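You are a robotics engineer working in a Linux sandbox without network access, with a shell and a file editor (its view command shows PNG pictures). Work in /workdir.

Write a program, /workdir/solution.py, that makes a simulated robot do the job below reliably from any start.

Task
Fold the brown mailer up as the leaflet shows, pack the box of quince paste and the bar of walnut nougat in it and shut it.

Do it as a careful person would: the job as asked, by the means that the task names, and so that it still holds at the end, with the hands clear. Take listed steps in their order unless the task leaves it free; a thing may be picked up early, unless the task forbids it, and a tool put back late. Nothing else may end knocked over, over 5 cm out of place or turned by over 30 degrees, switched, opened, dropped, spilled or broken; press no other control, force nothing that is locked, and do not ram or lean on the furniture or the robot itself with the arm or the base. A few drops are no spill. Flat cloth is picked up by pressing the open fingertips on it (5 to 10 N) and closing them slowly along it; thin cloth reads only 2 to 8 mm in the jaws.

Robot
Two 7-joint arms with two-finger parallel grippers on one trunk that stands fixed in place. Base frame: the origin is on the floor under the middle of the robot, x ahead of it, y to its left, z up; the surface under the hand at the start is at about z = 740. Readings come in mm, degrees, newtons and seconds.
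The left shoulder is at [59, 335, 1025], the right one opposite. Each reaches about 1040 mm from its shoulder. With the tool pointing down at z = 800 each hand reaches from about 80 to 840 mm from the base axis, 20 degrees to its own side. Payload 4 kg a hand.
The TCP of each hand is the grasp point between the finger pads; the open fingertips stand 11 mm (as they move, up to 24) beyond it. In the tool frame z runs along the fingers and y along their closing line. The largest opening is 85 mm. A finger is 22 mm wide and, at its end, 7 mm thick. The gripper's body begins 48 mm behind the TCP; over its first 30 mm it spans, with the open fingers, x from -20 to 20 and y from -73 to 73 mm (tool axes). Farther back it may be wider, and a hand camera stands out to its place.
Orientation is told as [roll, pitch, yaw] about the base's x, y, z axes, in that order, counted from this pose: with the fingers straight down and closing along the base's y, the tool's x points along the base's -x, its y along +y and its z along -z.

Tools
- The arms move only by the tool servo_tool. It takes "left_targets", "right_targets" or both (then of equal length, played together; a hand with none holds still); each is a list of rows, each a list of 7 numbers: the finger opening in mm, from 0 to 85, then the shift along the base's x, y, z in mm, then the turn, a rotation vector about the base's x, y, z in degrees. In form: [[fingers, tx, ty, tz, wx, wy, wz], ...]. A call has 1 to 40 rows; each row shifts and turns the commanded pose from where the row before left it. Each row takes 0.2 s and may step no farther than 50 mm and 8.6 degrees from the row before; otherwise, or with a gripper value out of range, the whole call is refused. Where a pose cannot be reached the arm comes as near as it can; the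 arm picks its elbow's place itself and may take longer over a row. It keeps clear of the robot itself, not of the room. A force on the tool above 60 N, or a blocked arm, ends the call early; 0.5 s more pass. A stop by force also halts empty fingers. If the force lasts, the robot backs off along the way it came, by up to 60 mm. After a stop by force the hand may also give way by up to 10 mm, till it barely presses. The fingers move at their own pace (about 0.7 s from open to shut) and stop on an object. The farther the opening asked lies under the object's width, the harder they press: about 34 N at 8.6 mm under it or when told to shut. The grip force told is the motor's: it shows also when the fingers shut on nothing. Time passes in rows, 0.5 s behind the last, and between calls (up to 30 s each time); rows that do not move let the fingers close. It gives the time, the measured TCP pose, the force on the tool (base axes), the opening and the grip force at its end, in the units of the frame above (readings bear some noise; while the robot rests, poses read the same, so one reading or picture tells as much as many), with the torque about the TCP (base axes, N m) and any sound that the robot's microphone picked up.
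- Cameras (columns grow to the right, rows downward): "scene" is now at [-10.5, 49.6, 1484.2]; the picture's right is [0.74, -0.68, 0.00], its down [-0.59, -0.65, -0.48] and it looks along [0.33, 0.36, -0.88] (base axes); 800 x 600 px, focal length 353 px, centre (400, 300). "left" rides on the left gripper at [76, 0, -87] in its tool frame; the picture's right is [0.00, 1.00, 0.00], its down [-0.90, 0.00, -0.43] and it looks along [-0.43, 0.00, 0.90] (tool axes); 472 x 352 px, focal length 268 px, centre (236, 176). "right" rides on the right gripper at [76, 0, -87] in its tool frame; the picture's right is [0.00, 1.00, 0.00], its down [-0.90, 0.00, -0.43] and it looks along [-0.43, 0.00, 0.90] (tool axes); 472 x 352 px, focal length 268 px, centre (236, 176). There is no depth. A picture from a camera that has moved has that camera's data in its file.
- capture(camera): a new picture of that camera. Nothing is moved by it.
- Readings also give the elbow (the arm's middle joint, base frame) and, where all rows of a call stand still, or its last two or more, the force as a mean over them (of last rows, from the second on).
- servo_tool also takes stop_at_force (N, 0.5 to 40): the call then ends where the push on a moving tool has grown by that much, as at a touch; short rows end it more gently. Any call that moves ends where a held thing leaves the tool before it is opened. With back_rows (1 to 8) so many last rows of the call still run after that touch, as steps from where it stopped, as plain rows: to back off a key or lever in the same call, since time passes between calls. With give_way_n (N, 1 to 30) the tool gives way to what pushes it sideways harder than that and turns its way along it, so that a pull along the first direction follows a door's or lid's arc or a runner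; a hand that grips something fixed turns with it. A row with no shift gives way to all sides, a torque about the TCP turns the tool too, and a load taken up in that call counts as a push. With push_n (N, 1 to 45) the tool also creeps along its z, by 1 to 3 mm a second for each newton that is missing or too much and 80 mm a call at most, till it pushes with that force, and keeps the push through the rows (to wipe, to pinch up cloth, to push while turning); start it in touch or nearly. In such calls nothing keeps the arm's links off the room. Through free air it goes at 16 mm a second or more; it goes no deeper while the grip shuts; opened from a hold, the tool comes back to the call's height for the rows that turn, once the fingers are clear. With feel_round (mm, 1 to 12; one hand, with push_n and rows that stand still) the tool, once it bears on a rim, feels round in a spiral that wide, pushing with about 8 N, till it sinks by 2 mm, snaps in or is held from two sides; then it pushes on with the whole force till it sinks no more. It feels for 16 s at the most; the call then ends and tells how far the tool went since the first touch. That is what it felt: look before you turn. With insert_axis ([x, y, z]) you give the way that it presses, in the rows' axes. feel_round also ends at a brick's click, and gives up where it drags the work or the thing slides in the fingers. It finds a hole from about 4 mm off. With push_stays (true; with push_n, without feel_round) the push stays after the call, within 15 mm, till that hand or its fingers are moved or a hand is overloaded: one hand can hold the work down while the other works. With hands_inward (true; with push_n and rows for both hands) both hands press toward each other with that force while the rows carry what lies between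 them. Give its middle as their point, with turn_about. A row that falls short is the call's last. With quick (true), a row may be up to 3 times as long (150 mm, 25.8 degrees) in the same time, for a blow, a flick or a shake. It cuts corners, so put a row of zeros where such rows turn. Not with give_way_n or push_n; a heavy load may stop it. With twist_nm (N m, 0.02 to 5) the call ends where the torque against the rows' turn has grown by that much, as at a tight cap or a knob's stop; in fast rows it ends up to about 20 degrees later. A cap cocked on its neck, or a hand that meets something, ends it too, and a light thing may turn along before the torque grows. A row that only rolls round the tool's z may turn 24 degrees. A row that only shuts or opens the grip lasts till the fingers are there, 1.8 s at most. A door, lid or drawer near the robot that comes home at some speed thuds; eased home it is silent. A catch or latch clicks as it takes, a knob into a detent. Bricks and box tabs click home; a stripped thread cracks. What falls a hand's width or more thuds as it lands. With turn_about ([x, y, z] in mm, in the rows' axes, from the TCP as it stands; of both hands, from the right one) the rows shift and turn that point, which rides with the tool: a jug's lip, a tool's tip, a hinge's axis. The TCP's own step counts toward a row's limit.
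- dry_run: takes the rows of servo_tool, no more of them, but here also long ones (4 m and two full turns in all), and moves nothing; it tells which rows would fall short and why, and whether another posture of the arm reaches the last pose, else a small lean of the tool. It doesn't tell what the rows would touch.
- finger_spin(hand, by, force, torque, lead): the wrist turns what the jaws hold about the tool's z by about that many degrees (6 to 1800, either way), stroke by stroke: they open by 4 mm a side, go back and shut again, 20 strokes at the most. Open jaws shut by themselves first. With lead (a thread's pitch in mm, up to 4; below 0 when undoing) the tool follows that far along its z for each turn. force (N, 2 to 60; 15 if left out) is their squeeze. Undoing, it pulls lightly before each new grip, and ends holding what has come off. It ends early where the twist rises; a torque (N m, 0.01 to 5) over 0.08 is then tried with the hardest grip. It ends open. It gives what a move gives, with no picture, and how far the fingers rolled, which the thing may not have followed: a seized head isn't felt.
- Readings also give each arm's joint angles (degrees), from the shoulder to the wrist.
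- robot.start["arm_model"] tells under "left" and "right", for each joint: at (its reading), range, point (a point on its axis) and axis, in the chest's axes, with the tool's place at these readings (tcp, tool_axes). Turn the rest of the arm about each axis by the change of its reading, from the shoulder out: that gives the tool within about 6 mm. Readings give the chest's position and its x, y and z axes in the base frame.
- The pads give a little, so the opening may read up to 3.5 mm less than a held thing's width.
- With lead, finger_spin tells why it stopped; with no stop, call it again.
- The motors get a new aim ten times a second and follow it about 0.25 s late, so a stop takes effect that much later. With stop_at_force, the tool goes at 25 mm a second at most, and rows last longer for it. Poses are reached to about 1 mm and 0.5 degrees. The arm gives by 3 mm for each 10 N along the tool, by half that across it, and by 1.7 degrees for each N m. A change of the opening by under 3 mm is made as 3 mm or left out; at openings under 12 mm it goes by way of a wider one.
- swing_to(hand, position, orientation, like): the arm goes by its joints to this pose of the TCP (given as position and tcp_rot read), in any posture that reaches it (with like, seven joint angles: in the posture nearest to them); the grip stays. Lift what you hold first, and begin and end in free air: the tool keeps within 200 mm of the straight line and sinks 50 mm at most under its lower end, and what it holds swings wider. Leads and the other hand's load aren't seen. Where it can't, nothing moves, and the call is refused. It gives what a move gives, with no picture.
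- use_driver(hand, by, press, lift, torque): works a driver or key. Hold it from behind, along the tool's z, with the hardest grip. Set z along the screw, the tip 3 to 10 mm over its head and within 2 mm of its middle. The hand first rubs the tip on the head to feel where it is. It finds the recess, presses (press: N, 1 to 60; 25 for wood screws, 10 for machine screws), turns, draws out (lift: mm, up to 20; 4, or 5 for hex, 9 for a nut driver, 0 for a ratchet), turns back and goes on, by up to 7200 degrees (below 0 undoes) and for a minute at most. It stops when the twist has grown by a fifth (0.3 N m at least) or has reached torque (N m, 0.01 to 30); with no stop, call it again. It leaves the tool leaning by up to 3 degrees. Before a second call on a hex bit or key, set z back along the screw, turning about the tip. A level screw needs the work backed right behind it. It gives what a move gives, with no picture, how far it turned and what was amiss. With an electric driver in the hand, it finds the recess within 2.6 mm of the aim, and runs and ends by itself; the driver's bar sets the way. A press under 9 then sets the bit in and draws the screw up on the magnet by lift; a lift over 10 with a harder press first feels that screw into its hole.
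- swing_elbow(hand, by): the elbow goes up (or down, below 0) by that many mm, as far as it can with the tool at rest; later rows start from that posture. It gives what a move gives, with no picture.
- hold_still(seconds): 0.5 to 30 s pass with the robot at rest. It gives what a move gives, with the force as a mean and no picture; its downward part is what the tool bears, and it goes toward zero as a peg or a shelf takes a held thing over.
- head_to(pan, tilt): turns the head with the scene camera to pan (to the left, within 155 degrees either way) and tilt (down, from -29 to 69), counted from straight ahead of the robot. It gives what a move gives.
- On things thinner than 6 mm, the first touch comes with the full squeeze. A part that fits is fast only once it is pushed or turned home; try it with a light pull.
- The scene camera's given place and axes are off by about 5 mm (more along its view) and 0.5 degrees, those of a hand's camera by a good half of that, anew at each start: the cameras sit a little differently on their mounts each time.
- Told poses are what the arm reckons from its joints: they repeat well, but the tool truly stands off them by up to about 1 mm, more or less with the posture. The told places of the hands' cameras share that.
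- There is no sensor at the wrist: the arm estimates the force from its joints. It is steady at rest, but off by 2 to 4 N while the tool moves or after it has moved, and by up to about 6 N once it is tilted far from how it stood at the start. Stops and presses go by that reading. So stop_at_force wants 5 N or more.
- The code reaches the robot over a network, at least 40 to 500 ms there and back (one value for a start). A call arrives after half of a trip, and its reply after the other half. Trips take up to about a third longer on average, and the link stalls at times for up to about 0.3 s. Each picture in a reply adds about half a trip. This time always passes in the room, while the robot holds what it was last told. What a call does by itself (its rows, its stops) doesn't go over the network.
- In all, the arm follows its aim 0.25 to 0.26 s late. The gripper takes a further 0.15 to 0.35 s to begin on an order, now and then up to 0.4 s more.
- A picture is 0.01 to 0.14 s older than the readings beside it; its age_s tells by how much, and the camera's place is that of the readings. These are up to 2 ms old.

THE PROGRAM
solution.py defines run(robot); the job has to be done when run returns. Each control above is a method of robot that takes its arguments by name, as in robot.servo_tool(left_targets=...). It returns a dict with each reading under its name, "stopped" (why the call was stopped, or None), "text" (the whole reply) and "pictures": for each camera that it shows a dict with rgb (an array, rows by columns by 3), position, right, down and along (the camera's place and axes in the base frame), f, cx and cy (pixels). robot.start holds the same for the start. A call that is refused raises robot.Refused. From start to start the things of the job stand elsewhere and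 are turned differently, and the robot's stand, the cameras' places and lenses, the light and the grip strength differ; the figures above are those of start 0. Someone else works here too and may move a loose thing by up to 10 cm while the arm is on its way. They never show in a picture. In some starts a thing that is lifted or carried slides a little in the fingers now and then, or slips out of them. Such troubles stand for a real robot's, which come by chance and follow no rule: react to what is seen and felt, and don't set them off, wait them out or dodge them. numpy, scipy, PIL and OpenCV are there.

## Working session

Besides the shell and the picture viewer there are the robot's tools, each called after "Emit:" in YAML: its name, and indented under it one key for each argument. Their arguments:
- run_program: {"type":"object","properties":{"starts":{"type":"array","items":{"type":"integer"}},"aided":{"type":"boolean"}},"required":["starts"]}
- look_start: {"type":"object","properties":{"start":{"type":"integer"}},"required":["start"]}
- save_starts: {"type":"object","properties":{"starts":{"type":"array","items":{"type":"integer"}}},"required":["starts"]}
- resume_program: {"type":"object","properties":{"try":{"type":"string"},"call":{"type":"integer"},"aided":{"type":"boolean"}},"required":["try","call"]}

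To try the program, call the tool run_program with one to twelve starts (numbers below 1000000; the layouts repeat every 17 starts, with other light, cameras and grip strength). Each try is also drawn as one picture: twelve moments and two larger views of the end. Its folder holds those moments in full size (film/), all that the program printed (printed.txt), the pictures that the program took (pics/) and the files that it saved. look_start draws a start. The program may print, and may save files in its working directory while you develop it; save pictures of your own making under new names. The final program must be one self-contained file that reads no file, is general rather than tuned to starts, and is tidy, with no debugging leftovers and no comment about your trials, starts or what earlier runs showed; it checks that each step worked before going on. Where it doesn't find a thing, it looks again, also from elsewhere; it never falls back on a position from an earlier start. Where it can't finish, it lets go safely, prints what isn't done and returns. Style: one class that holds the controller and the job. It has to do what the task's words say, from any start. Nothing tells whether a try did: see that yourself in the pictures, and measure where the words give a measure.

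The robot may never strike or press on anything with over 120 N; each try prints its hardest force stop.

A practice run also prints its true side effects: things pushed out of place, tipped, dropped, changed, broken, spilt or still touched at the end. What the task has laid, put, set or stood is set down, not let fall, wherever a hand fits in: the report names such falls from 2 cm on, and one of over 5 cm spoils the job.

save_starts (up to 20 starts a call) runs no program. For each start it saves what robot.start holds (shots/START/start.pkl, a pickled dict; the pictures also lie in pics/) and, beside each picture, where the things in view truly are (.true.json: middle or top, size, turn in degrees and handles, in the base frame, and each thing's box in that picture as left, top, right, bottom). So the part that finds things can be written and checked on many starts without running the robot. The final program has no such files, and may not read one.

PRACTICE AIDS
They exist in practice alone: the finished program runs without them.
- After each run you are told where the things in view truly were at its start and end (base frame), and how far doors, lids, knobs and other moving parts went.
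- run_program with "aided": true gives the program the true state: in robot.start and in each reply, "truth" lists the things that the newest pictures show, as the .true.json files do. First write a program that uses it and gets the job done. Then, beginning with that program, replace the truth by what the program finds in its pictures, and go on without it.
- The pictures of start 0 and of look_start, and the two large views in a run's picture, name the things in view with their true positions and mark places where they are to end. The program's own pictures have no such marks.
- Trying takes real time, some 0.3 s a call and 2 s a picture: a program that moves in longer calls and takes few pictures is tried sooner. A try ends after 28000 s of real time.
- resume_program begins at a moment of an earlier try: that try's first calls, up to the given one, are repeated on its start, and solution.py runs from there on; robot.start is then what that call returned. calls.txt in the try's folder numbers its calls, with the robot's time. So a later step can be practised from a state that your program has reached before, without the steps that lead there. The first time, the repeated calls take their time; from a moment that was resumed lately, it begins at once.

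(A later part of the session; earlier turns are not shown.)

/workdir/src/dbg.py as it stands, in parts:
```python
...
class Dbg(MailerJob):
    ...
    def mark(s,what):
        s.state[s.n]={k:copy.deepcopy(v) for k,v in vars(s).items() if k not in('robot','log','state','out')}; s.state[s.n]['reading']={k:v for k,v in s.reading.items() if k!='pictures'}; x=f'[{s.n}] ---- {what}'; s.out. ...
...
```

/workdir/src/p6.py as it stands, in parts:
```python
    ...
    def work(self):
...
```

View /workdir/pics/a.png

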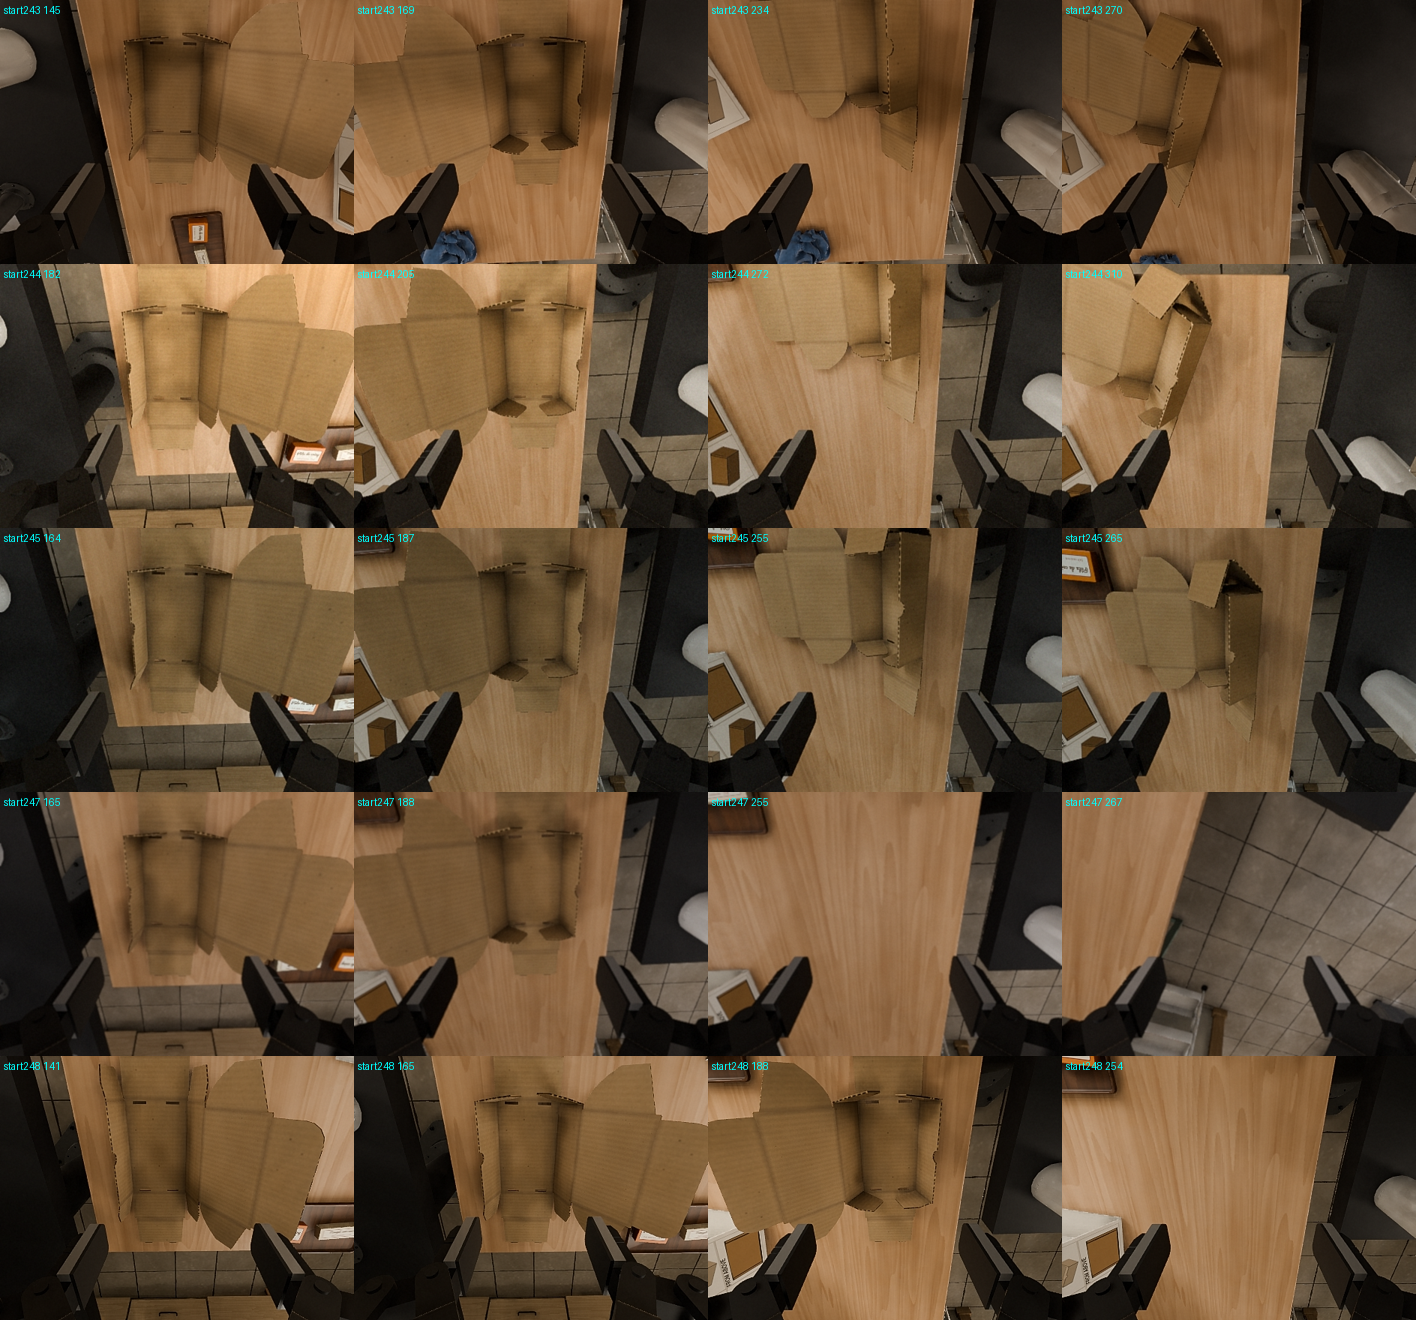

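```bash
cd /workdir; cat mv.sh; cat > ex/rw.py <<'E'
class Stop(Exception): pass
def job(c):
    def stop(*a): raise Stop
    c.check_side_wall=stop
    try: c.work()
    except Stop: pass
QUIET=False
_l=Dbg.latch_side_wall; _h=Dbg.hold_ears
Dbg.latch_side_wall=lambda s,h:(s.mark('latch'),_l(s,h))
Dbg.hold_ears=lambda s:(s.mark('hold ears'),_h(s))
E
./mk rw
```

```text
#!/bin/bash
# mv.sh RUN FROM TO
awk -F'[][]' -v a=$2 -v b=$3 '$2>=a && $2<=b' $(ls -d /workdir/runs/$1*/ | tail -1)moves.txt | cut -c1-${4:-190}
```

Emit:
run_program:
  starts: [243,244,245,247,248]
  aided: true

```text
start 243: the program crashed; ended at 576 s after 189 calls; force stops 0; side effects: none; picture: runs/104_start243/film.png
truly, at the start (base frame, mm): brown mailer middle [368.0, 281.0, 741.0], turned -101.0 degrees; box of quince paste middle [404.0, -133.0, 753.0], turned -89.0 degrees; brown mailer inside top [372.0, 280.0, 743.0], turned -101.0 degrees; bar of walnut nougat middle [418.0, -256.0, 753.0], turned -78.0 degrees; brown mailer left lid wing middle [562.0, 352.0, 741.0], turned to 0.0 degrees (shut 90.0, open 0.0); brown mailer lid middle [541.0, 248.0, 741.0], turned to -0.0 degrees (shut 90.0, open 0.0); brown mailer left back ear middle [476.0, 378.0, 741.0], turned to 0.0 degrees (shut 90.0, open 0.0); brown mailer tuck flap middle [624.0, 232.0, 741.0], turned to -0.0 degrees (shut 90.0, open 0.0); brown mailer back wall middle [456.0, 264.0, 741.0], turned to -0.0 degrees (shut 90.0, open 0.0); brown mailer left outer wall middle [392.0, 405.0, 741.0], turned to -0.0 degrees (shut 90.0, open 0.0); walnut sweets tray middle [412.0, -200.0, 746.0], turned -173.0 degrees; brown mailer left wall top middle [399.0, 440.0, 741.0], turned to 0.0 degrees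 (shut 90.0, open 0.0); brown mailer right lid wing middle [522.0, 144.0, 741.0], turned to 0.0 degrees (shut 90.0, open 0.0); brown mailer left inner wall middle [406.0, 475.0, 741.0], turned to 0.0 degrees (shut 90.0, open 0.0); brown mailer right back ear middle [432.0, 152.0, 741.0], turned to 0.0 degrees (shut 90.0, open 0.0); brown mailer left front ear middle [304.0, 411.0, 741.0], turned to -0.0 degrees (shut 90.0, open 0.0)
truly, at the end (base frame, mm): brown mailer middle [349.0, 255.0, 741.0], turned -93.0 degrees; box of quince paste middle [404.0, -133.0, 753.0], turned -89.0 degrees; brown mailer inside top [353.0, 254.0, 743.0], turned -93.0 degrees; brown mailer right lid wing middle [426.0, 144.0, 857.0], turned to -1.4 degrees (shut 90.0, open 0.0); brown mailer right wall top middle [344.0, 164.0, 807.0], turned to 89.0 degrees (shut 90.0, open 0.0); brown mailer left lid wing middle [437.0, 356.0, 857.0], turned to -1.4 degrees (shut 90.0, open 0.0); brown mailer right back ear middle [377.0, 163.0, 774.0], turned to 89.5 degrees (shut 90.0, open 0.0); brown mailer lid middle [431.0, 250.0, 857.0], turned to -20.8 degrees (shut 90.0, open 0.0); brown mailer right inner wall middle [344.0, 168.0, 775.0], turned to 90.3 degrees (shut 90.0, open 0.0); brown mailer right outer wall middle [344.0, 161.0, 774.0], turned to 89.6 degrees (shut 90.0, open 0.0); brown mailer right front ear middle [311.0, 166.0, 774.0], turned to 89.5 degrees (shut 90.0, open 0.0); brown mailer tuck flap middle [464.0, 248.0, 933.0], turned to 1.1 degrees (shut 90.0, open 0.0); brown mailer back wall middle [407.0, 251.0, 774.0], turned to 87.0 degrees (shut 90.0, open 0.0); brown mailer left back ear middle [388.0, 349.0, 774.0], turned to 74.4 degrees (shut 90.0, open 0.0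); brown mailer left front ear middle [321.0, 350.0, 774.0], turned to 81.9 degrees (shut 90.0, open 0.0); brown mailer front wall middle [291.0, 258.0, 774.0], turned to 87.3 degrees (shut 90.0, open 0.0)
truly, parts that move: brown mailer left lid wing turns from 90 (shut) to 0 (open) degrees: 0 at the start, -3.8 to 5.8 on the way, -1.4 at the end; brown mailer lid turns from 90 (shut) to 0 (open) degrees: -0 at the start, -56.6 to 43.1 on the way, -20.8 at the end; brown mailer left back ear turns from 90 (shut) to 0 (open) degrees: 0 at the start, -25 to 150.6 on the way, 74.4 at the end; brown mailer tuck flap turns from 90 (shut) to 0 (open) degrees: -0 at the start, -0 to 10.5 on the way, 1.1 at the end; brown mailer back wall turns from 90 (shut) to 0 (open) degrees: -0 at the start, -0 to 146.6 on the way, 87 at the end; brown mailer left outer wall turns from 90 (shut) to 0 (open) degrees: -0 at the start, -0 to 0.8 on the way, 0.8 at the end; brown mailer left wall top turns from 90 (shut) to 0 (open) degrees: 0 at the start, 0 to 0 on the way, 0 at the end; brown mailer right lid wing turns from 90 (shut) to 0 (open) degrees: 0 at the start, -3.5 to 0.1 on the way, -1.4 at the end
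[12] spots | d(1,-1,0) (198.0,-798.0,345.0,245.0,0.0)
[39] calibrated | d(0.6,0.2,-0.1) (0.6,-2.0,2.8,-0.3,-0.0,0.0)
[61] check | d(0.6,-0.0,-0.3) F79 lfe-19 SEEN F79 lfe-12
[96] check | d(-1.1,-0.2,0.2) B69 F79 L-15 T1 SEEN B72 L-20 F79 T1
[117] check | d(0.5,0.5,-0.8) B63 F73 lbe77 lfe83 L-20 SEEN lbe78 lfe78 F74 B64 L-21
[138] check | d(0.6,0.9,0.4) B63 F70 rbe77 rfe82 L-22 SEEN rbe79 rfe78 F70 B63 L-21
Traceback (most recent call last):
  File "solution.py", line 1489, in run
    finally: pickle.dump(c.log,open('log.pkl','wb')); pickle.dump(c.state,open('state.pkl','wb'))
                                                      ~~~~~~~~~~~^^^^^^^^^^^^^^^^^^^^^^^^^^^^^^^^
AttributeError: Can't get local object 'job.<locals>.stop'

start 244: the program crashed; ended at 661 s after 216 calls; force stops 0; side effects: gift tray was pushed out of place; gift right side is still touched; gift right inner is still touched; picture: runs/104_start244/film.png
truly, at the start (base frame, mm): brown mailer middle [498.0, 579.0, 741.0], turned -61.0 degrees; box of quince paste middle [417.0, 257.0, 753.0], turned -15.0 degrees; brown mailer inside top [502.0, 581.0, 743.0], turned -61.0 degrees; bar of walnut nougat middle [540.0, 239.0, 753.0], turned -4.0 degrees; brown mailer front wall middle [421.0, 535.0, 741.0], turned to 0.0 degrees (shut 90.0, open 0.0); brown mailer back wall middle [576.0, 623.0, 741.0], turned to -0.0 degrees (shut 90.0, open 0.0); brown mailer right outer wall middle [560.0, 469.0, 741.0], turned to -0.0 degrees (shut 90.0, open 0.0); brown mailer left outer wall middle [436.0, 689.0, 741.0], turned to -0.0 degrees (shut 90.0, open 0.0); brown mailer right front ear middle [478.0, 436.0, 741.0], turned to -0.0 degrees (shut 90.0, open 0.0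); brown mailer left front ear middle [365.0, 636.0, 741.0], turned to -0.0 degrees (shut 90.0, open 0.0); brown mailer right back ear middle [631.0, 522.0, 741.0], turned to 0.0 degrees (shut 90.0, open 0.0); brown mailer left back ear middle [518.0, 722.0, 741.0], turned to 0.0 degrees (shut 90.0, open 0.0); brown mailer right wall top middle [577.0, 438.0, 741.0], turned to 0.0 degrees (shut 90.0, open 0.0); brown mailer left wall top middle [419.0, 720.0, 741.0], turned to 0.0 degrees (shut 90.0, open 0.0); brown mailer lid middle [652.0, 665.0, 741.0], turned to -0.0 degrees (shut 90.0, open 0.0); brown mailer right inner wall middle [595.0, 407.0, 741.0], turned to 0.0 degrees (shut 90.0, open 0.0)
truly, at the end (base frame, mm): brown mailer middle [407.0, 229.0, 811.0], turned -93.0 degrees; box of quince paste middle [727.0, 3.0, 753.0], turned -6.0 degrees; brown mailer inside top [411.0, 229.0, 812.0], turned -93.0 degrees; bar of walnut nougat middle [851.0, 2.0, 753.0], turned 5.0 degrees; brown mailer right wall top middle [409.0, 162.0, 904.0], turned to 51.1 degrees (shut 90.0, open 0.0); brown mailer right inner wall middle [408.0, 173.0, 874.0], turned to 97.4 degrees (shut 90.0, open 0.0); brown mailer right outer wall middle [406.0, 150.0, 872.0], turned to 88.0 degrees (shut 90.0, open 0.0); brown mailer right back ear middle [442.0, 151.0, 869.0], turned to 89.1 degrees (shut 90.0, open 0.0); brown mailer right front ear middle [370.0, 157.0, 875.0], turned to 89.1 degrees (shut 90.0, open 0.0); brown mailer right lid wing middle [504.0, 157.0, 944.0], turned to 0.0 degrees (shut 90.0, open 0.0); brown mailer back wall middle [470.0, 235.0, 837.0], turned to 81.8 degrees (shut 90.0, open 0.0); brown mailer left lid wing middle [513.0, 358.0, 878.0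], turned to -1.4 degrees (shut 90.0, open 0.0); brown mailer front wall middle [349.0, 243.0, 846.0], turned to 81.8 degrees (shut 90.0, open 0.0); brown mailer left front ear middle [378.0, 332.0, 817.0], turned to 78.9 degrees (shut 90.0, open 0.0); brown mailer left back ear middle [450.0, 328.0, 811.0], turned to 77.2 degrees (shut 90.0, open 0.0); brown mailer lid middle [508.0, 257.0, 911.0], turned to -19.8 degrees (shut 90.0, open 0.0)
truly, parts that move: brown mailer front wall turns from 90 (shut) to 0 (open) degrees: 0 at the start, 0 to 149.3 on the way, 81.8 at the end; brown mailer back wall turns from 90 (shut) to 0 (open) degrees: -0 at the start, -0 to 143.2 on the way, 81.8 at the end; brown mailer right outer wall turns from 90 (shut) to 0 (open) degrees: -0 at the start, -0 to 98.3 on the way, 88 at the end; brown mailer left outer wall turns from 90 (shut) to 0 (open) degrees: -0 at the start, -0 to 1.4 on the way, 0.8 at the end; brown mailer right front ear turns from 90 (shut) to 0 (open) degrees: -0 at the start, -34 to 158.2 on the way, 89.1 at the end; brown mailer left front ear turns from 90 (shut) to 0 (open) degrees: -0 at the start, -34 to 157 on the way, 78.9 at the end; brown mailer right back ear turns from 90 (shut) to 0 (open) degrees: 0 at the start, -16.2 to 150.7 on the way, 89.1 at the end; brown mailer left back ear turns from 90 (shut) to 0 (open) degrees: 0 at the start, -16.2 to 148.5 on the way, 77.2 at the end
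[12] spots | d(2,3,-0) (298.0,-78.0,451.0,245.0,0.0)
[55] calibrated | d(-0.3,0.4,-0.0) (0.5,-5.6,-1.9,-0.4,0.2,0.3)
[77] check | d(-0.6,-0.3,0.3) F79 lfe-17 SEEN F79 lfe-11
[123] check | d(0.7,-1.6,-0.2) B67 F78 L-15 T1 SEEN B63 L-8 F79 T-3
[144] check | d(0.6,-1.1,0.5) B60 F72 lbe78 lfe80 L-17 SEEN lbe78 lfe78 F73 B60 L-14
[165] check | d(0.3,0.3,0.2) B61 F70 rbe76 rfe81 L-18 SEEN rbe76 rfe77 F73 B62 L-18
Traceback (most recent call last):
  File "solution.py", line 1489, in run
    finally: pickle.dump(c.log,open('log.pkl','wb')); pickle.dump(c.state,open('state.pkl','wb'))
                                                      ~~~~~~~~~~~^^^^^^^^^^^^^^^^^^^^^^^^^^^^^^^^
AttributeError: Can't get local object 'job.<locals>.stop'

start 245: the program crashed; ended at 628 s after 197 calls; force stops 0; side effects: gift tray was pushed out of place; picture: runs/104_start245/film.png
truly, at the start (base frame, mm): brown mailer middle [412.0, 690.0, 741.0], turned -69.0 degrees; box of quince paste middle [399.0, 272.0, 753.0], turned -27.0 degrees; brown mailer inside top [416.0, 691.0, 743.0], turned -69.0 degrees; bar of walnut nougat middle [515.0, 228.0, 753.0], turned -16.0 degrees; brown mailer right outer wall middle [457.0, 572.0, 741.0], turned to -0.0 degrees (shut 90.0, open 0.0); brown mailer right wall top middle [470.0, 539.0, 741.0], turned to 0.0 degrees (shut 90.0, open 0.0); brown mailer right inner wall middle [482.0, 506.0, 741.0], turned to 0.0 degrees (shut 90.0, open 0.0); brown mailer right back ear middle [535.0, 614.0, 741.0], turned to 0.0 degrees (shut 90.0, open 0.0); brown mailer right front ear middle [371.0, 551.0, 741.0], turned to -0.0 degrees (shut 90.0, open 0.0); brown mailer back wall middle [495.0, 722.0, 741.0], turned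 to -0.0 degrees (shut 90.0, open 0.0); brown mailer right lid wing middle [615.0, 654.0, 741.0], turned to 0.0 degrees (shut 90.0, open 0.0); brown mailer front wall middle [329.0, 658.0, 741.0], turned to 0.0 degrees (shut 90.0, open 0.0); brown mailer lid middle [577.0, 753.0, 741.0], turned to -0.0 degrees (shut 90.0, open 0.0); walnut sweets tray middle [462.0, 248.0, 746.0], turned -111.0 degrees; brown mailer left back ear middle [453.0, 829.0, 741.0], turned to 0.0 degrees (shut 90.0, open 0.0); brown mailer left outer wall middle [367.0, 808.0, 741.0], turned to -0.0 degrees (shut 90.0, open 0.0)
truly, at the end (base frame, mm): brown mailer middle [414.0, 255.0, 741.0], turned -93.0 degrees; box of quince paste middle [697.0, 56.0, 753.0], turned -6.0 degrees; brown mailer inside top [418.0, 255.0, 743.0], turned -93.0 degrees; bar of walnut nougat middle [821.0, 56.0, 753.0], turned 5.0 degrees; brown mailer right wall top middle [409.0, 165.0, 806.0], turned to 92.8 degrees (shut 90.0, open 0.0); brown mailer right lid wing middle [497.0, 144.0, 850.0], turned to -1.4 degrees (shut 90.0, open 0.0); brown mailer right outer wall middle [408.0, 162.0, 774.0], turned to 89.6 degrees (shut 90.0, open 0.0); brown mailer right inner wall middle [409.0, 169.0, 774.0], turned to 86.6 degrees (shut 90.0, open 0.0); brown mailer right back ear middle [440.0, 163.0, 772.0], turned to 89.5 degrees (shut 90.0, open 0.0); brown mailer left lid wing middle [509.0, 356.0, 850.0], turned to -1.2 degrees (shut 90.0, open 0.0); brown mailer lid middle [502.0, 250.0, 851.0], turned to -37.2 degrees (shut 90.0, open 0.0); brown mailer right front ear middle [376.0, 167.0, 774.0], turned to 89.5 degrees (shut 90.0, open 0.0); brown mailer back wall middle [470.0, 252.0, 774.0],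 turned to 90.5 degrees (shut 90.0, open 0.0); brown mailer tuck flap middle [552.0, 247.0, 918.0], turned to 0.3 degrees (shut 90.0, open 0.0); brown mailer front wall middle [356.0, 258.0, 774.0], turned to 87.8 degrees (shut 90.0, open 0.0); brown mailer left back ear middle [451.0, 349.0, 772.0], turned to 75.7 degrees (shut 90.0, open 0.0)
truly, parts that move: brown mailer right outer wall turns from 90 (shut) to 0 (open) degrees: -0 at the start, -0 to 98.1 on the way, 89.6 at the end; brown mailer right wall top turns from 90 (shut) to 0 (open) degrees: 0 at the start, 0 to 97.5 on the way, 92.8 at the end; brown mailer right inner wall turns from 90 (shut) to 0 (open) degrees: 0 at the start, 0 to 110.2 on the way, 86.6 at the end; brown mailer right back ear turns from 90 (shut) to 0 (open) degrees: 0 at the start, -14.2 to 151.7 on the way, 89.5 at the end; brown mailer right front ear turns from 90 (shut) to 0 (open) degrees: -0 at the start, -36.6 to 160.2 on the way, 89.5 at the end; brown mailer back wall turns from 90 (shut) to 0 (open) degrees: -0 at the start, -0 to 142.1 on the way, 90.5 at the end; brown mailer right lid wing turns from 90 (shut) to 0 (open) degrees: 0 at the start, -2.9 to 0 on the way, -1.4 at the end; brown mailer front wall turns from 90 (shut) to 0 (open) degrees: 0 at the start, 0 to 150 on the way, 87.8 at the end
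[10] spots | d(-2,-0,0) (250.0,-18.0,403.0,245.0,0.0)
[53] calibrated | d(-0.2,-0.3,0.0) (-0.7,-2.3,1.4,-0.3,-0.1,-0.0)
[75] check | d(-0.2,0.1,-0.0) F80 lfe-20 SEEN F80 lfe-16
[111] check | d(0.3,-0.4,-0.3) B67 F80 L-15 T0 SEEN B67 L-15 F81 T0
[132] check | d(-0.2,-1.1,-0.1) B62 F74 lbe76 lfe82 L-17 SEEN lbe77 lfe78 F74 B63 L-17
[153] check | d(-0.4,0.1,0.5) B61 F71 rbe77 rfe82 L-20 SEEN rbe76 rfe77 F72 B61 L-21
Traceback (most recent call last):
  File "solution.py", line 1489, in run
    finally: pickle.dump(c.log,open('log.pkl','wb')); pickle.dump(c.state,open('state.pkl','wb'))
                                                      ~~~~~~~~~~~^^^^^^^^^^^^^^^^^^^^^^^^^^^^^^^^
AttributeError: Can't get local object 'job.<locals>.stop'

start 247: the program crashed; ended at 715 s after 210 calls; force stops 0; side effects: gift tray was pushed out of place; gift right side is still touched; gift right inner is still touched; picture: runs/104_start247/film.png
truly, at the start (base frame, mm): brown mailer middle [444.0, 616.0, 741.0], turned -106.0 degrees; box of quince paste middle [507.0, 265.0, 753.0], turned 169.0 degrees; brown mailer inside top [448.0, 614.0, 743.0], turned -106.0 degrees; bar of walnut nougat middle [383.0, 275.0, 753.0], turned -180.0 degrees; brown mailer back wall middle [529.0, 591.0, 741.0], turned to -0.0 degrees (shut 90.0, open 0.0); brown mailer front wall middle [359.0, 640.0, 741.0], turned to 0.0 degrees (shut 90.0, open 0.0); brown mailer right outer wall middle [409.0, 494.0, 741.0], turned to -0.0 degrees (shut 90.0, open 0.0); brown mailer right back ear middle [496.0, 481.0, 741.0], turned to 0.0 degrees (shut 90.0, open 0.0); brown mailer left outer wall middle [479.0, 737.0, 741.0], turned to -0.0 degrees (shut 90.0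, open 0.0); brown mailer right front ear middle [328.0, 529.0, 741.0], turned to -0.0 degrees (shut 90.0, open 0.0); brown mailer left back ear middle [560.0, 702.0, 741.0], turned to 0.0 degrees (shut 90.0, open 0.0); brown mailer right wall top middle [399.0, 460.0, 741.0], turned to 0.0 degrees (shut 90.0, open 0.0); brown mailer left front ear middle [391.0, 750.0, 741.0], turned to -0.0 degrees (shut 90.0, open 0.0); brown mailer lid middle [613.0, 567.0, 741.0], turned to -0.0 degrees (shut 90.0, open 0.0); brown mailer left wall top middle [489.0, 771.0, 741.0], turned to 0.0 degrees (shut 90.0, open 0.0); brown mailer right inner wall middle [389.0, 426.0, 741.0], turned to 0.0 degrees (shut 90.0, open 0.0)
truly, at the end (base frame, mm): brown mailer middle [408.0, 223.0, 816.0], turned -92.0 degrees; box of quince paste middle [827.0, 56.0, 753.0], turned 173.0 degrees; brown mailer inside top [412.0, 224.0, 817.0], turned -92.0 degrees; bar of walnut nougat middle [703.0, 57.0, 753.0], turned -175.0 degrees; brown mailer right back ear middle [445.0, 148.0, 875.0], turned to 89.2 degrees (shut 90.0, open 0.0); brown mailer right outer wall middle [409.0, 145.0, 877.0], turned to 88.6 degrees (shut 90.0, open 0.0); brown mailer right inner wall middle [410.0, 167.0, 879.0], turned to 100.3 degrees (shut 90.0, open 0.0); brown mailer right wall top middle [412.0, 158.0, 909.0], turned to 52.5 degrees (shut 90.0, open 0.0); brown mailer right front ear middle [373.0, 151.0, 880.0], turned to 89.2 degrees (shut 90.0, open 0.0); brown mailer back wall middle [472.0, 231.0, 841.0], turned to 81.0 degrees (shut 90.0, open 0.0); brown mailer right lid wing middle [510.0, 155.0, 948.0], turned to -1.0 degrees (shut 90.0, open 0.0); brown mailer left lid wing middle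 [515.0, 355.0, 878.0], turned to -1.4 degrees (shut 90.0, open 0.0); brown mailer front wall middle [351.0, 237.0, 850.0], turned to 82.6 degrees (shut 90.0, open 0.0); brown mailer left front ear middle [378.0, 323.0, 820.0], turned to 85.1 degrees (shut 90.0, open 0.0); brown mailer left back ear middle [451.0, 323.0, 813.0], turned to 76.4 degrees (shut 90.0, open 0.0); brown mailer lid middle [512.0, 255.0, 913.0], turned to -20.8 degrees (shut 90.0, open 0.0)
truly, parts that move: brown mailer back wall turns from 90 (shut) to 0 (open) degrees: -0 at the start, -0 to 143.4 on the way, 81 at the end; brown mailer front wall turns from 90 (shut) to 0 (open) degrees: 0 at the start, 0 to 149.9 on the way, 82.6 at the end; brown mailer right outer wall turns from 90 (shut) to 0 (open) degrees: -0 at the start, -0 to 98.1 on the way, 88.6 at the end; brown mailer right back ear turns from 90 (shut) to 0 (open) degrees: 0 at the start, -17 to 150.9 on the way, 89.2 at the end; brown mailer left outer wall turns from 90 (shut) to 0 (open) degrees: -0 at the start, -0 to 0.8 on the way, 0.8 at the end; brown mailer right front ear turns from 90 (shut) to 0 (open) degrees: -0 at the start, -35.9 to 162.4 on the way, 89.2 at the end; brown mailer left back ear turns from 90 (shut) to 0 (open) degrees: 0 at the start, -17 to 148.9 on the way, 76.4 at the end; brown mailer right wall top turns from 90 (shut) to 0 (open) degrees: 0 at the start, 0 to 70.7 on the way, 52.5 at the end
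[11] spots | d(3,1,-0) (246.0,-18.0,399.0,245.0,0.0)
[55] calibrated | d(-0.4,0.1,-0.2) (1.5,-5.1,-1.3,-0.7,0.0,0.4)
[65] slipped | d(4,-0,-0) 
[82] check | d(1.2,-0.1,-0.3) F82 lfe-25 SEEN F82 lfe-19
[117] check | d(1.9,-0.9,0.4) B69 F81 L-16 T1 SEEN B67 L-12 F83 T-1
[138] check | d(0.3,-1.6,0.5) B65 F77 lbe77 lfe86 L-18 SEEN lbe78 lfe78 F78 B65 L-16
[159] check | d(-0.8,1.2,-0.2) B62 F72 rbe77 rfe88 L-22 SEEN rbe77 rfe78 F74 B62 L-22
Traceback (most recent call last):
  File "solution.py", line 1489, in run
    finally: pickle.dump(c.log,open('log.pkl','wb')); pickle.dump(c.state,open('state.pkl','wb'))
                                                      ~~~~~~~~~~~^^^^^^^^^^^^^^^^^^^^^^^^^^^^^^^^
AttributeError: Can't get local object 'job.<locals>.stop'

start 248: the program crashed; ended at 626 s after 209 calls; force stops 0; side effects: gift tray was pushed out of place; picture: runs/104_start248/film.png
truly, at the start (base frame, mm): brown mailer middle [439.0, 613.0, 741.0], turned -86.0 degrees; box of quince paste middle [382.0, 183.0, 753.0], turned 46.0 degrees; brown mailer inside top [443.0, 613.0, 743.0], turned -86.0 degrees; bar of walnut nougat middle [458.0, 281.0, 753.0], turned 57.0 degrees; brown mailer back wall middle [528.0, 620.0, 741.0], turned to -0.0 degrees (shut 90.0, open 0.0); brown mailer right back ear middle [536.0, 505.0, 741.0], turned to 0.0 degrees (shut 90.0, open 0.0); brown mailer right outer wall middle [449.0, 487.0, 741.0], turned to -0.0 degrees (shut 90.0, open 0.0); brown mailer right wall top middle [452.0, 452.0, 741.0], turned to 0.0 degrees (shut 90.0, open 0.0); brown mailer front wall middle [351.0, 606.0, 741.0], turned to 0.0 degrees (shut 90.0, open 0.0); brown mailer lid middle [615.0, 627.0, 741.0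], turned to -0.0 degrees (shut 90.0, open 0.0); brown mailer right front ear middle [361.0, 492.0, 741.0], turned to -0.0 degrees (shut 90.0, open 0.0); brown mailer right lid wing middle [624.0, 521.0, 741.0], turned to 0.0 degrees (shut 90.0, open 0.0); brown mailer right inner wall middle [455.0, 417.0, 741.0], turned to 0.0 degrees (shut 90.0, open 0.0); brown mailer left back ear middle [518.0, 735.0, 741.0], turned to 0.0 degrees (shut 90.0, open 0.0); brown mailer left outer wall middle [430.0, 739.0, 741.0], turned to -0.0 degrees (shut 90.0, open 0.0); brown mailer left lid wing middle [607.0, 733.0, 741.0], turned to 0.0 degrees (shut 90.0, open 0.0)
truly, at the end (base frame, mm): brown mailer middle [399.0, 244.0, 741.0], turned -90.0 degrees; box of quince paste middle [694.0, 52.0, 753.0], turned -7.0 degrees; brown mailer inside top [403.0, 244.0, 743.0], turned -90.0 degrees; bar of walnut nougat middle [818.0, 51.0, 753.0], turned 5.0 degrees; brown mailer right lid wing middle [482.0, 138.0, 856.0], turned to -1.4 degrees (shut 90.0, open 0.0); brown mailer right wall top middle [399.0, 154.0, 807.0], turned to 83.4 degrees (shut 90.0, open 0.0); brown mailer left lid wing middle [482.0, 350.0, 856.0], turned to -1.4 degrees (shut 90.0, open 0.0); brown mailer lid middle [482.0, 244.0, 856.0], turned to -21.9 degrees (shut 90.0, open 0.0); brown mailer right back ear middle [432.0, 154.0, 774.0], turned to 89.5 degrees (shut 90.0, open 0.0); brown mailer right inner wall middle [399.0, 158.0, 775.0], turned to 95.9 degrees (shut 90.0, open 0.0); brown mailer right outer wall middle [399.0, 151.0, 774.0], turned to 89.6 degrees (shut 90.0, open 0.0); brown mailer right front ear middle [366.0, 154.0, 774.0], turned to 89.5 degrees (shut 90.0, open 0.0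); brown mailer tuck flap middle [516.0, 244.0, 933.0], turned to 1.1 degrees (shut 90.0, open 0.0); brown mailer back wall middle [457.0, 244.0, 774.0], turned to 87.2 degrees (shut 90.0, open 0.0); brown mailer left back ear middle [433.0, 342.0, 774.0], turned to 71.1 degrees (shut 90.0, open 0.0); brown mailer left front ear middle [366.0, 339.0, 774.0], turned to 77.6 degrees (shut 90.0, open 0.0)
truly, parts that move: brown mailer back wall turns from 90 (shut) to 0 (open) degrees: -0 at the start, -0 to 145.1 on the way, 87.2 at the end; brown mailer right back ear turns from 90 (shut) to 0 (open) degrees: 0 at the start, -21 to 149.6 on the way, 89.5 at the end; brown mailer right outer wall turns from 90 (shut) to 0 (open) degrees: -0 at the start, -0 to 97.8 on the way, 89.6 at the end; brown mailer right wall top turns from 90 (shut) to 0 (open) degrees: 0 at the start, 0 to 83.4 on the way, 83.4 at the end; brown mailer front wall turns from 90 (shut) to 0 (open) degrees: 0 at the start, 0 to 149.5 on the way, 87.4 at the end; brown mailer lid turns from 90 (shut) to 0 (open) degrees: -0 at the start, -55.2 to 44.1 on the way, -21.9 at the end; brown mailer right front ear turns from 90 (shut) to 0 (open) degrees: -0 at the start, -34.5 to 159.9 on the way, 89.5 at the end; brown mailer right lid wing turns from 90 (shut) to 0 (open) degrees: 0 at the start, -3.4 to 0.1 on the way, -1.4 at the end
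[12] spots | d(-0,1,-1) (246.0,-30.0,399.0,241.0,0.0)
[58] calibrated | d(0.1,0.2,-0.4) (-3.1,-5.2,3.1,-0.3,0.3,-0.2)
[80] check | d(0.9,-0.5,-0.5) F79 lfe-18 SEEN F79 lfe-11
[115] check | d(0.7,-2.2,-0.2) B68 F79 L-17 T1 SEEN B68 L-15 F83 T0
[136] check | d(1.0,-1.0,-0.5) B63 F72 lbe75 lfe81 L-18 SEEN lbe79 lfe78 F77 B64 L-19
[157] check | d(1.0,1.3,-1.0) B61 F70 rbe76 rfe81 L-23 SEEN rbe77 rfe76 F74 B62 L-23
Traceback (most recent call last):
  File "solution.py", line 1489, in run
    finally: pickle.dump(c.log,open('log.pkl','wb')); pickle.dump(c.state,open('state.pkl','wb'))
                                                      ~~~~~~~~~~~^^^^^^^^^^^^^^^^^^^^^^^^^^^^^^^^
AttributeError: Can't get local object 'job.<locals>.stop'
```

```bash
cd /workdir; for s in 244 247 245; do echo == $s; sed -n '/---- hold ears/,$p' runs/104_start$s/moves.txt | sed 's/latch_side_wall/latch/; s/ l[bf]e[0-9]*//g; s/ L-[0-9]*//' | cut -c1-150 | sed -n '9,42p'; done
```

```text
== 244
[190] hold_ears:1015 l(1.6,98.9,44.5) F(-1,3,38) g21.7/4.1 | d(-1,-0,0) B92 F92 rT22 rI22
[191] hold_ears:1016 l(1.6,98.8,44.5) F(1,2,23) g22.4/1.8 | d(-1,-0,0) B92 F92 rT22 rI22
[191] ---- latch
[192] latch:1041 r(28.1,-136.2,32.1) F(2,3,0) g55.9/0.3 | d(-1,-0,0) B92 rbe89 rfe89 rO64 rT24 rI22
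[193] latch:1043 r(28.0,-93.7,53.9) F(1,2,0) g56.2/0.9 | d(-0,-0,0) rbe90 rfe90 rO90 rT44 rI39
[195] latch:1044 r(28.3,-93.8,54.6) F(0,2,1) g35.7/1.6 | d(-0,-0,0) B92 rbe90 rfe90 rO90 rT40 rI79
[195] latch:1044 r(28.3,-93.8,54.6) F(0,2,1) g35.7/1.6 | d(-0,-0,0) B92 rbe90 rfe90 rO90 rT40 rI79
[196] latch:1045 r(28.4,-94.8,12.2) F(-1,-1,4) g38.4/2.0 | d(-0,-0,0) B91 rbe90 rfe90 rO90 rT46 rI107
[197] latch:1047 r(28.2,-94.2,10.4) F(1,3,-2) g13.7/2.8 | d(-0,-0,0) B91 rbe90 rfe90 rO90 rT51 rI124
[199] latch:1048 r(28.7,-94.7,21.0) F(3,2,-0) g13.3/1.4 | d(-1,-0,-1) B91 rbe90 rfe90 rO90 rT52 rI123
[199] latch:1048 r(28.7,-94.7,21.0) F(3,2,-0) g13.3/1.4 | d(-1,-0,-1) B91 rbe90 rfe90 rO90 rT52 rI123
[200] latch:1049 r(28.4,-94.3,19.9) F(2,0,2) g10.3/6.1 | d(-2,-0,-1) B91 rbe90 rfe90 rO90 rT56 rI122
[201] latch:1053 r(28.4,-94.4,19.6) F(-1,-3,10) g10.3/5.2 | d(-2,-0,-1) B91 rbe90 rfe90 rO90 rT57 rI121
[202] latch:1053 r(28.3,-94.5,19.0) F(-1,-1,16) g9.9/4.6 | d(-2,-0,-1) B91 rbe90 rfe90 rO90 rT58 rI120
[203] latch:1053 r(28.4,-94.6,18.3) F(-2,-3,23) g9.5/5.2 | d(-2,-0,-1) B91 rbe90 rfe90 rO90 rT60 rI119
[204] latch:1053 r(28.2,-94.3,17.5) F(-2,-2,28) g9.9/5.6 | d(-2,-0,-1) B91 rbe90 rfe90 rO90 rT66 rI113
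[205] latch:1053 r(28.0,-94.5,17.0) F(-1,-3,35) g9.9/5.8 | d(-2,-0,-1) B91 rbe90 rfe90 rO90 rT69 rI110
[206] latch:1053 r(27.9,-94.5,16.7) F(-0,-3,42) g9.9/6.7 | d(-2,-0,-1) B91 rbe90 rfe90 rO90 rT69 rI110
[207] latch:1053 r(27.3,-93.4,16.1) F(-2,-3,42) g13.3/0.4 | d(-2,-0,-1) B91 rbe90 rfe90 rO90 rT70 rI108
[208] latch:1056 l(-1.2,98.6,161.4) F(0,3,0) g19.4/0.0 | d(-2,-0,-1) B91 F91 rbe90 rfe90 rO90 rT70 rI108
[209] latch:1053 r(27.5,-94.4,15.8) F(0,-2,45) g11.0/21.8 | d(-2,-0,-1) B91 F91 rbe90 rfe90 rO90 rT70 rI108
[210] latch:1053 r(26.6,-92.4,15.5) F(0,1,46) g12.5/0.2 | d(-3,1,0) B91 F91 rbe90 rfe90 rO90 rT70 rI107
[211] latch:1056 l(-1.4,98.3,170.3) F(1,-1,-0) g19.4/0.0 | d(-3,1,0) B91 F91 rbe90 rfe90 rO90 rT71 rI107
[212] latch:1053 r(26.7,-92.7,15.6) F(-1,-1,48) g12.2/22.7 | d(-3,1,0) B91 F91 rbe90 rfe90 rO90 rT70 rI107
[213] latch:1053 r(26.8,-92.3,15.5) F(-1,-1,49) g12.9/0.1 | d(-3,1,0) B91 F91 rbe90 rfe90 rO90 rT71 rI107
[214] latch:1056 l(-1.7,98.0,170.1) F(1,-1,-0) g19.4/0.1 | d(-3,1,0) B91 F91 rbe90 rfe90 rO90 rT71 rI107
[215] latch:1060 r(28.5,-103.3,33.3) F(1,0,-2) g30.0/1.0 | d(-2,-9,-1) B82 F82 rbe89 rfe89 rO89 rT54 rI102
[216] latch:1061 r(28.5,-103.4,130.6) F(1,1,-1) g30.0/0.6 | d(-5,-21,-1) B82 F82 rbe89 rfe89 rO88 rT51 rI97
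[216] ---- end
== 247
[184] hold_ears:1015 l(1.5,97.9,44.0) F(-2,4,38) g24.4/6.2 | d(-2,1,-0) B92 F92 rT23 rI23
[185] hold_ears:1016 l(1.8,97.9,44.4) F(-0,3,23) g22.4/2.1 | d(-2,1,-0) B92 F92 rT23 rI23
[185] ---- latch
[186] latch:1041 r(26.9,-136.6,31.3) F(2,2,1) g56.4/0.0 | d(-2,1,-0) B92 rbe89 rfe89 rO63 rT24 rI23
[187] latch:1043 r(27.9,-94.4,54.6) F(1,1,3) g56.4/0.7 | d(-2,1,-0) rbe90 rfe90 rO90 rT44 rI38
[189] latch:1044 r(28.3,-94.1,54.5) F(0,0,5) g34.4/2.4 | d(-2,1,-0) B92 rbe90 rfe90 rO90 rT45 rI76
[189] latch:1044 r(28.3,-94.1,54.5) F(0,0,5) g34.4/2.4 | d(-2,1,-0) B92 rbe90 rfe90 rO90 rT45 rI76
[190] latch:1045 r(28.4,-95.7,12.3) F(0,-2,6) g37.6/2.2 | d(-2,1,-0) B91 rbe90 rfe90 rO90 rT50 rI105
[191] latch:1047 r(27.7,-94.2,9.0) F(2,1,2) g13.6/3.6 | d(-2,1,-0) B91 rbe90 rfe90 rO90 rT51 rI124
[193] latch:1048 r(29.1,-95.3,20.8) F(3,2,-0) g13.2/1.1 | d(-4,1,-0) B91 rbe90 rfe90 rO90 rT53 rI122
[193] latch:1048 r(29.1,-95.3,20.8) F(3,2,-0) g13.2/1.1 | d(-4,1,-0) B91 rbe90 rfe90 rO90 rT53 rI122
[194] latch:1049 r(28.5,-94.9,20.3) F(2,1,4) g10.0/7.0 | d(-4,1,-0) B91 rbe90 rfe90 rO90 rT57 rI121
[195] latch:1053 r(28.6,-95.0,20.1) F(-1,-2,11) g10.0/6.7 | d(-4,1,-0) B91 rbe90 rfe90 rO90 rT58 rI120
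[196] latch:1053 r(28.6,-94.9,19.6) F(-1,-2,18) g9.6/6.2 | d(-4,1,-0) B91 rbe90 rfe90 rO90 rT59 rI120
[197] latch:1053 r(28.5,-95.0,19.0) F(-1,-2,24) g9.6/6.1 | d(-4,1,-0) B91 rbe90 rfe90 rO90 rT60 rI119
[198] latch:1053 r(28.4,-94.8,18.3) F(-2,-2,30) g9.6/6.6 | d(-4,1,-0) B91 rbe90 rfe90 rO90 rT68 rI112
[199] latch:1053 r(28.3,-94.7,18.0) F(-2,-3,37) g9.6/6.8 | d(-4,1,-0) B91 rbe90 rfe90 rO90 rT69 rI111
[200] latch:1053 r(28.4,-94.9,17.5) F(0,-0,42) g10.0/6.9 | d(-4,1,-0) B91 rbe90 rfe90 rO90 rT70 rI110
[201] latch:1053 r(27.2,-93.4,16.6) F(-0,-2,44) g13.2/0.3 | d(-4,1,-0) B91 rbe90 rfe90 rO90 rT70 rI109
[202] latch:1056 l(-1.8,98.6,161.7) F(0,3,2) g18.8/0.1 | d(-4,1,-0) B91 F91 rbe90 rfe90 rO90 rT70 rI109
[203] latch:1053 r(27.1,-94.3,16.3) F(-1,-3,46) g10.8/19.6 | d(-4,1,-0) B91 F91 rbe90 rfe90 rO90 rT70 rI109
[204] latch:1053 r(26.6,-91.1,15.9) F(1,2,43) g13.6/0.1 | d(-7,3,1) B91 F91 rbe90 rfe90 rO90 rT70 rI109
[205] latch:1056 l(-2.0,98.1,170.5) F(1,1,1) g18.8/0.2 | d(-7,3,1) B91 F91 rbe90 rfe90 rO90 rT70 rI109
[206] latch:1053 r(27.0,-91.5,16.2) F(0,-0,48) g10.8/20.4 | d(-7,3,1) B91 F91 rbe90 rfe90 rO90 rT70 rI109
[207] latch:1053 r(26.7,-89.3,15.9) F(-0,3,47) g13.6/0.1 | d(-7,5,1) B91 F91 rbe90 rfe90 rO90 rT70 rI106
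[208] latch:1056 l(-1.6,98.2,170.9) F(0,2,2) g18.8/0.0 | d(-7,5,1) B91 F91 rbe90 rfe90 rO90 rT71 rI106
[209] latch:1060 r(28.3,-104.2,33.4) F(2,1,-1) g30.0/0.4 | d(-4,-9,-2) B81 F83 rbe89 rfe89 rO89 rT55 rI102
[210] latch:1061 r(27.9,-105.6,129.2) F(3,2,-1) g30.0/1.3 | d(-7,-21,-1) B81 F83 rbe89 rfe89 rO89 rT52 rI100
[210] ---- end
== 245
[178] hold_ears:1015 l(6.6,98.3,38.7) F(4,1,22) g68.8/7.3 | d(-1,-0,1) B92 F91 rT23 rI22 lW-12
[179] hold_ears:1016 l(5.9,98.4,37.8) F(2,1,21) g71.5/6.4 | d(-1,-0,1) B92 F90 rT23 rI22 lW-12
[179] ---- latch
[180] latch:1041 r(27.2,-136.1,31.1) F(2,-2,-2) g56.5/0.0 | d(-1,-0,1) rbe87 rfe85 rO64 rT25 rI22 lW-13
[181] latch:1043 r(27.0,-93.7,53.4) F(2,-2,-0) g56.8/0.6 | d(-1,-0,1) B89 rbe90 rfe90 rO90 rT45 rI38 lW-13
[182] latch:1044 r(26.6,-95.3,53.7) F(1,-1,3) g34.8/1.1 | d(-1,-0,1) B89 rbe90 rfe89 rO89 rT73 rI47 lW-13
[183] latch:1045 r(26.4,-96.1,11.5) F(1,-1,3) g38.5/1.7 | d(-1,-0,1) B89 rbe90 rfe91 rO90 rT98 rI57 lW-13
[184] latch:1047 r(26.6,-93.6,11.3) F(1,2,2) g16.5/6.2 | d(-1,-0,1) B90 rbe90 rfe89 rO89 rT72 rI101 lW-13
[185] latch:1048 r(26.7,-95.3,19.3) F(2,1,-2) g14.8/3.7 | d(-2,-1,-0) B90 rbe90 rfe90 rO90 rT71 rI103 lW-13
[186] latch:1049 r(26.8,-95.8,19.2) F(2,-1,-1) g9.2/13.2 | d(-2,-1,-0) B90 rbe90 rfe90 rO90 rT70 rI110 lW-13
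[187] latch:1053 r(26.8,-95.8,19.2) F(-1,-4,7) g9.2/13.8 | d(-2,-1,-0) B90 rbe90 rfe90 rO90 rT70 rI110 lW-13
[188] latch:1053 r(26.9,-95.8,19.1) F(-1,-2,13) g9.5/13.0 | d(-2,-1,-0) B90 rbe90 rfe90 rO90 rT70 rI110 lW-13
[189] latch:1053 r(26.9,-95.8,18.0) F(-1,-3,18) g9.5/13.6 | d(-2,-1,-0) B90 rbe90 rfe90 rO90 rT78 rI102 lW-13
[190] latch:1053 r(26.9,-95.7,17.6) F(-1,-3,25) g9.5/13.9 | d(-2,-1,-0) B90 rbe90 rfe90 rO90 rT81 rI100 lW-13 heard: click, click
[191] latch:1053 r(27.1,-95.6,17.2) F(0,-1,31) g9.5/14.2 | d(-2,-1,1) B90 rbe90 rfe90 rO90 rT83 rI98 lW-13
[192] latch:1053 r(27.1,-95.5,16.8) F(-1,-2,38) g9.5/13.5 | d(-2,-1,1) B90 rbe90 rfe90 rO90 rT86 rI94 lW-13
[193] latch:1053 r(25.4,-93.9,14.5) F(-0,-1,41) g12.8/0.2 | d(-2,-1,-0) B91 rbe90 rfe90 rO90 rT94 rI86 lW-13
[195] latch:1056 l(4.2,97.9,170.8) F(-0,1,-1) g19.5/0.1 | d(-3,-0,-0) B90 F88 rbe90 rfe90 rO90 rT93 rI87
[195] latch:1056 l(4.2,97.9,170.8) F(-0,1,-1) g19.5/0.1 | d(-3,-0,-0) B90 F88 rbe90 rfe90 rO90 rT93 rI87
[196] latch:1060 r(29.4,-105.7,30.2) F(1,-1,-2) g29.5/0.1 | d(0,-0,-0) B90 F88 rbe90 rfe90 rO90 rT93 rI87
[197] latch:1061 r(28.6,-106.0,130.8) F(1,-2,-1) g29.5/0.1 | d(0,-0,-0) B90 F88 rbe90 rfe90 rO90 rT93 rI87
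[197] ---- end
```

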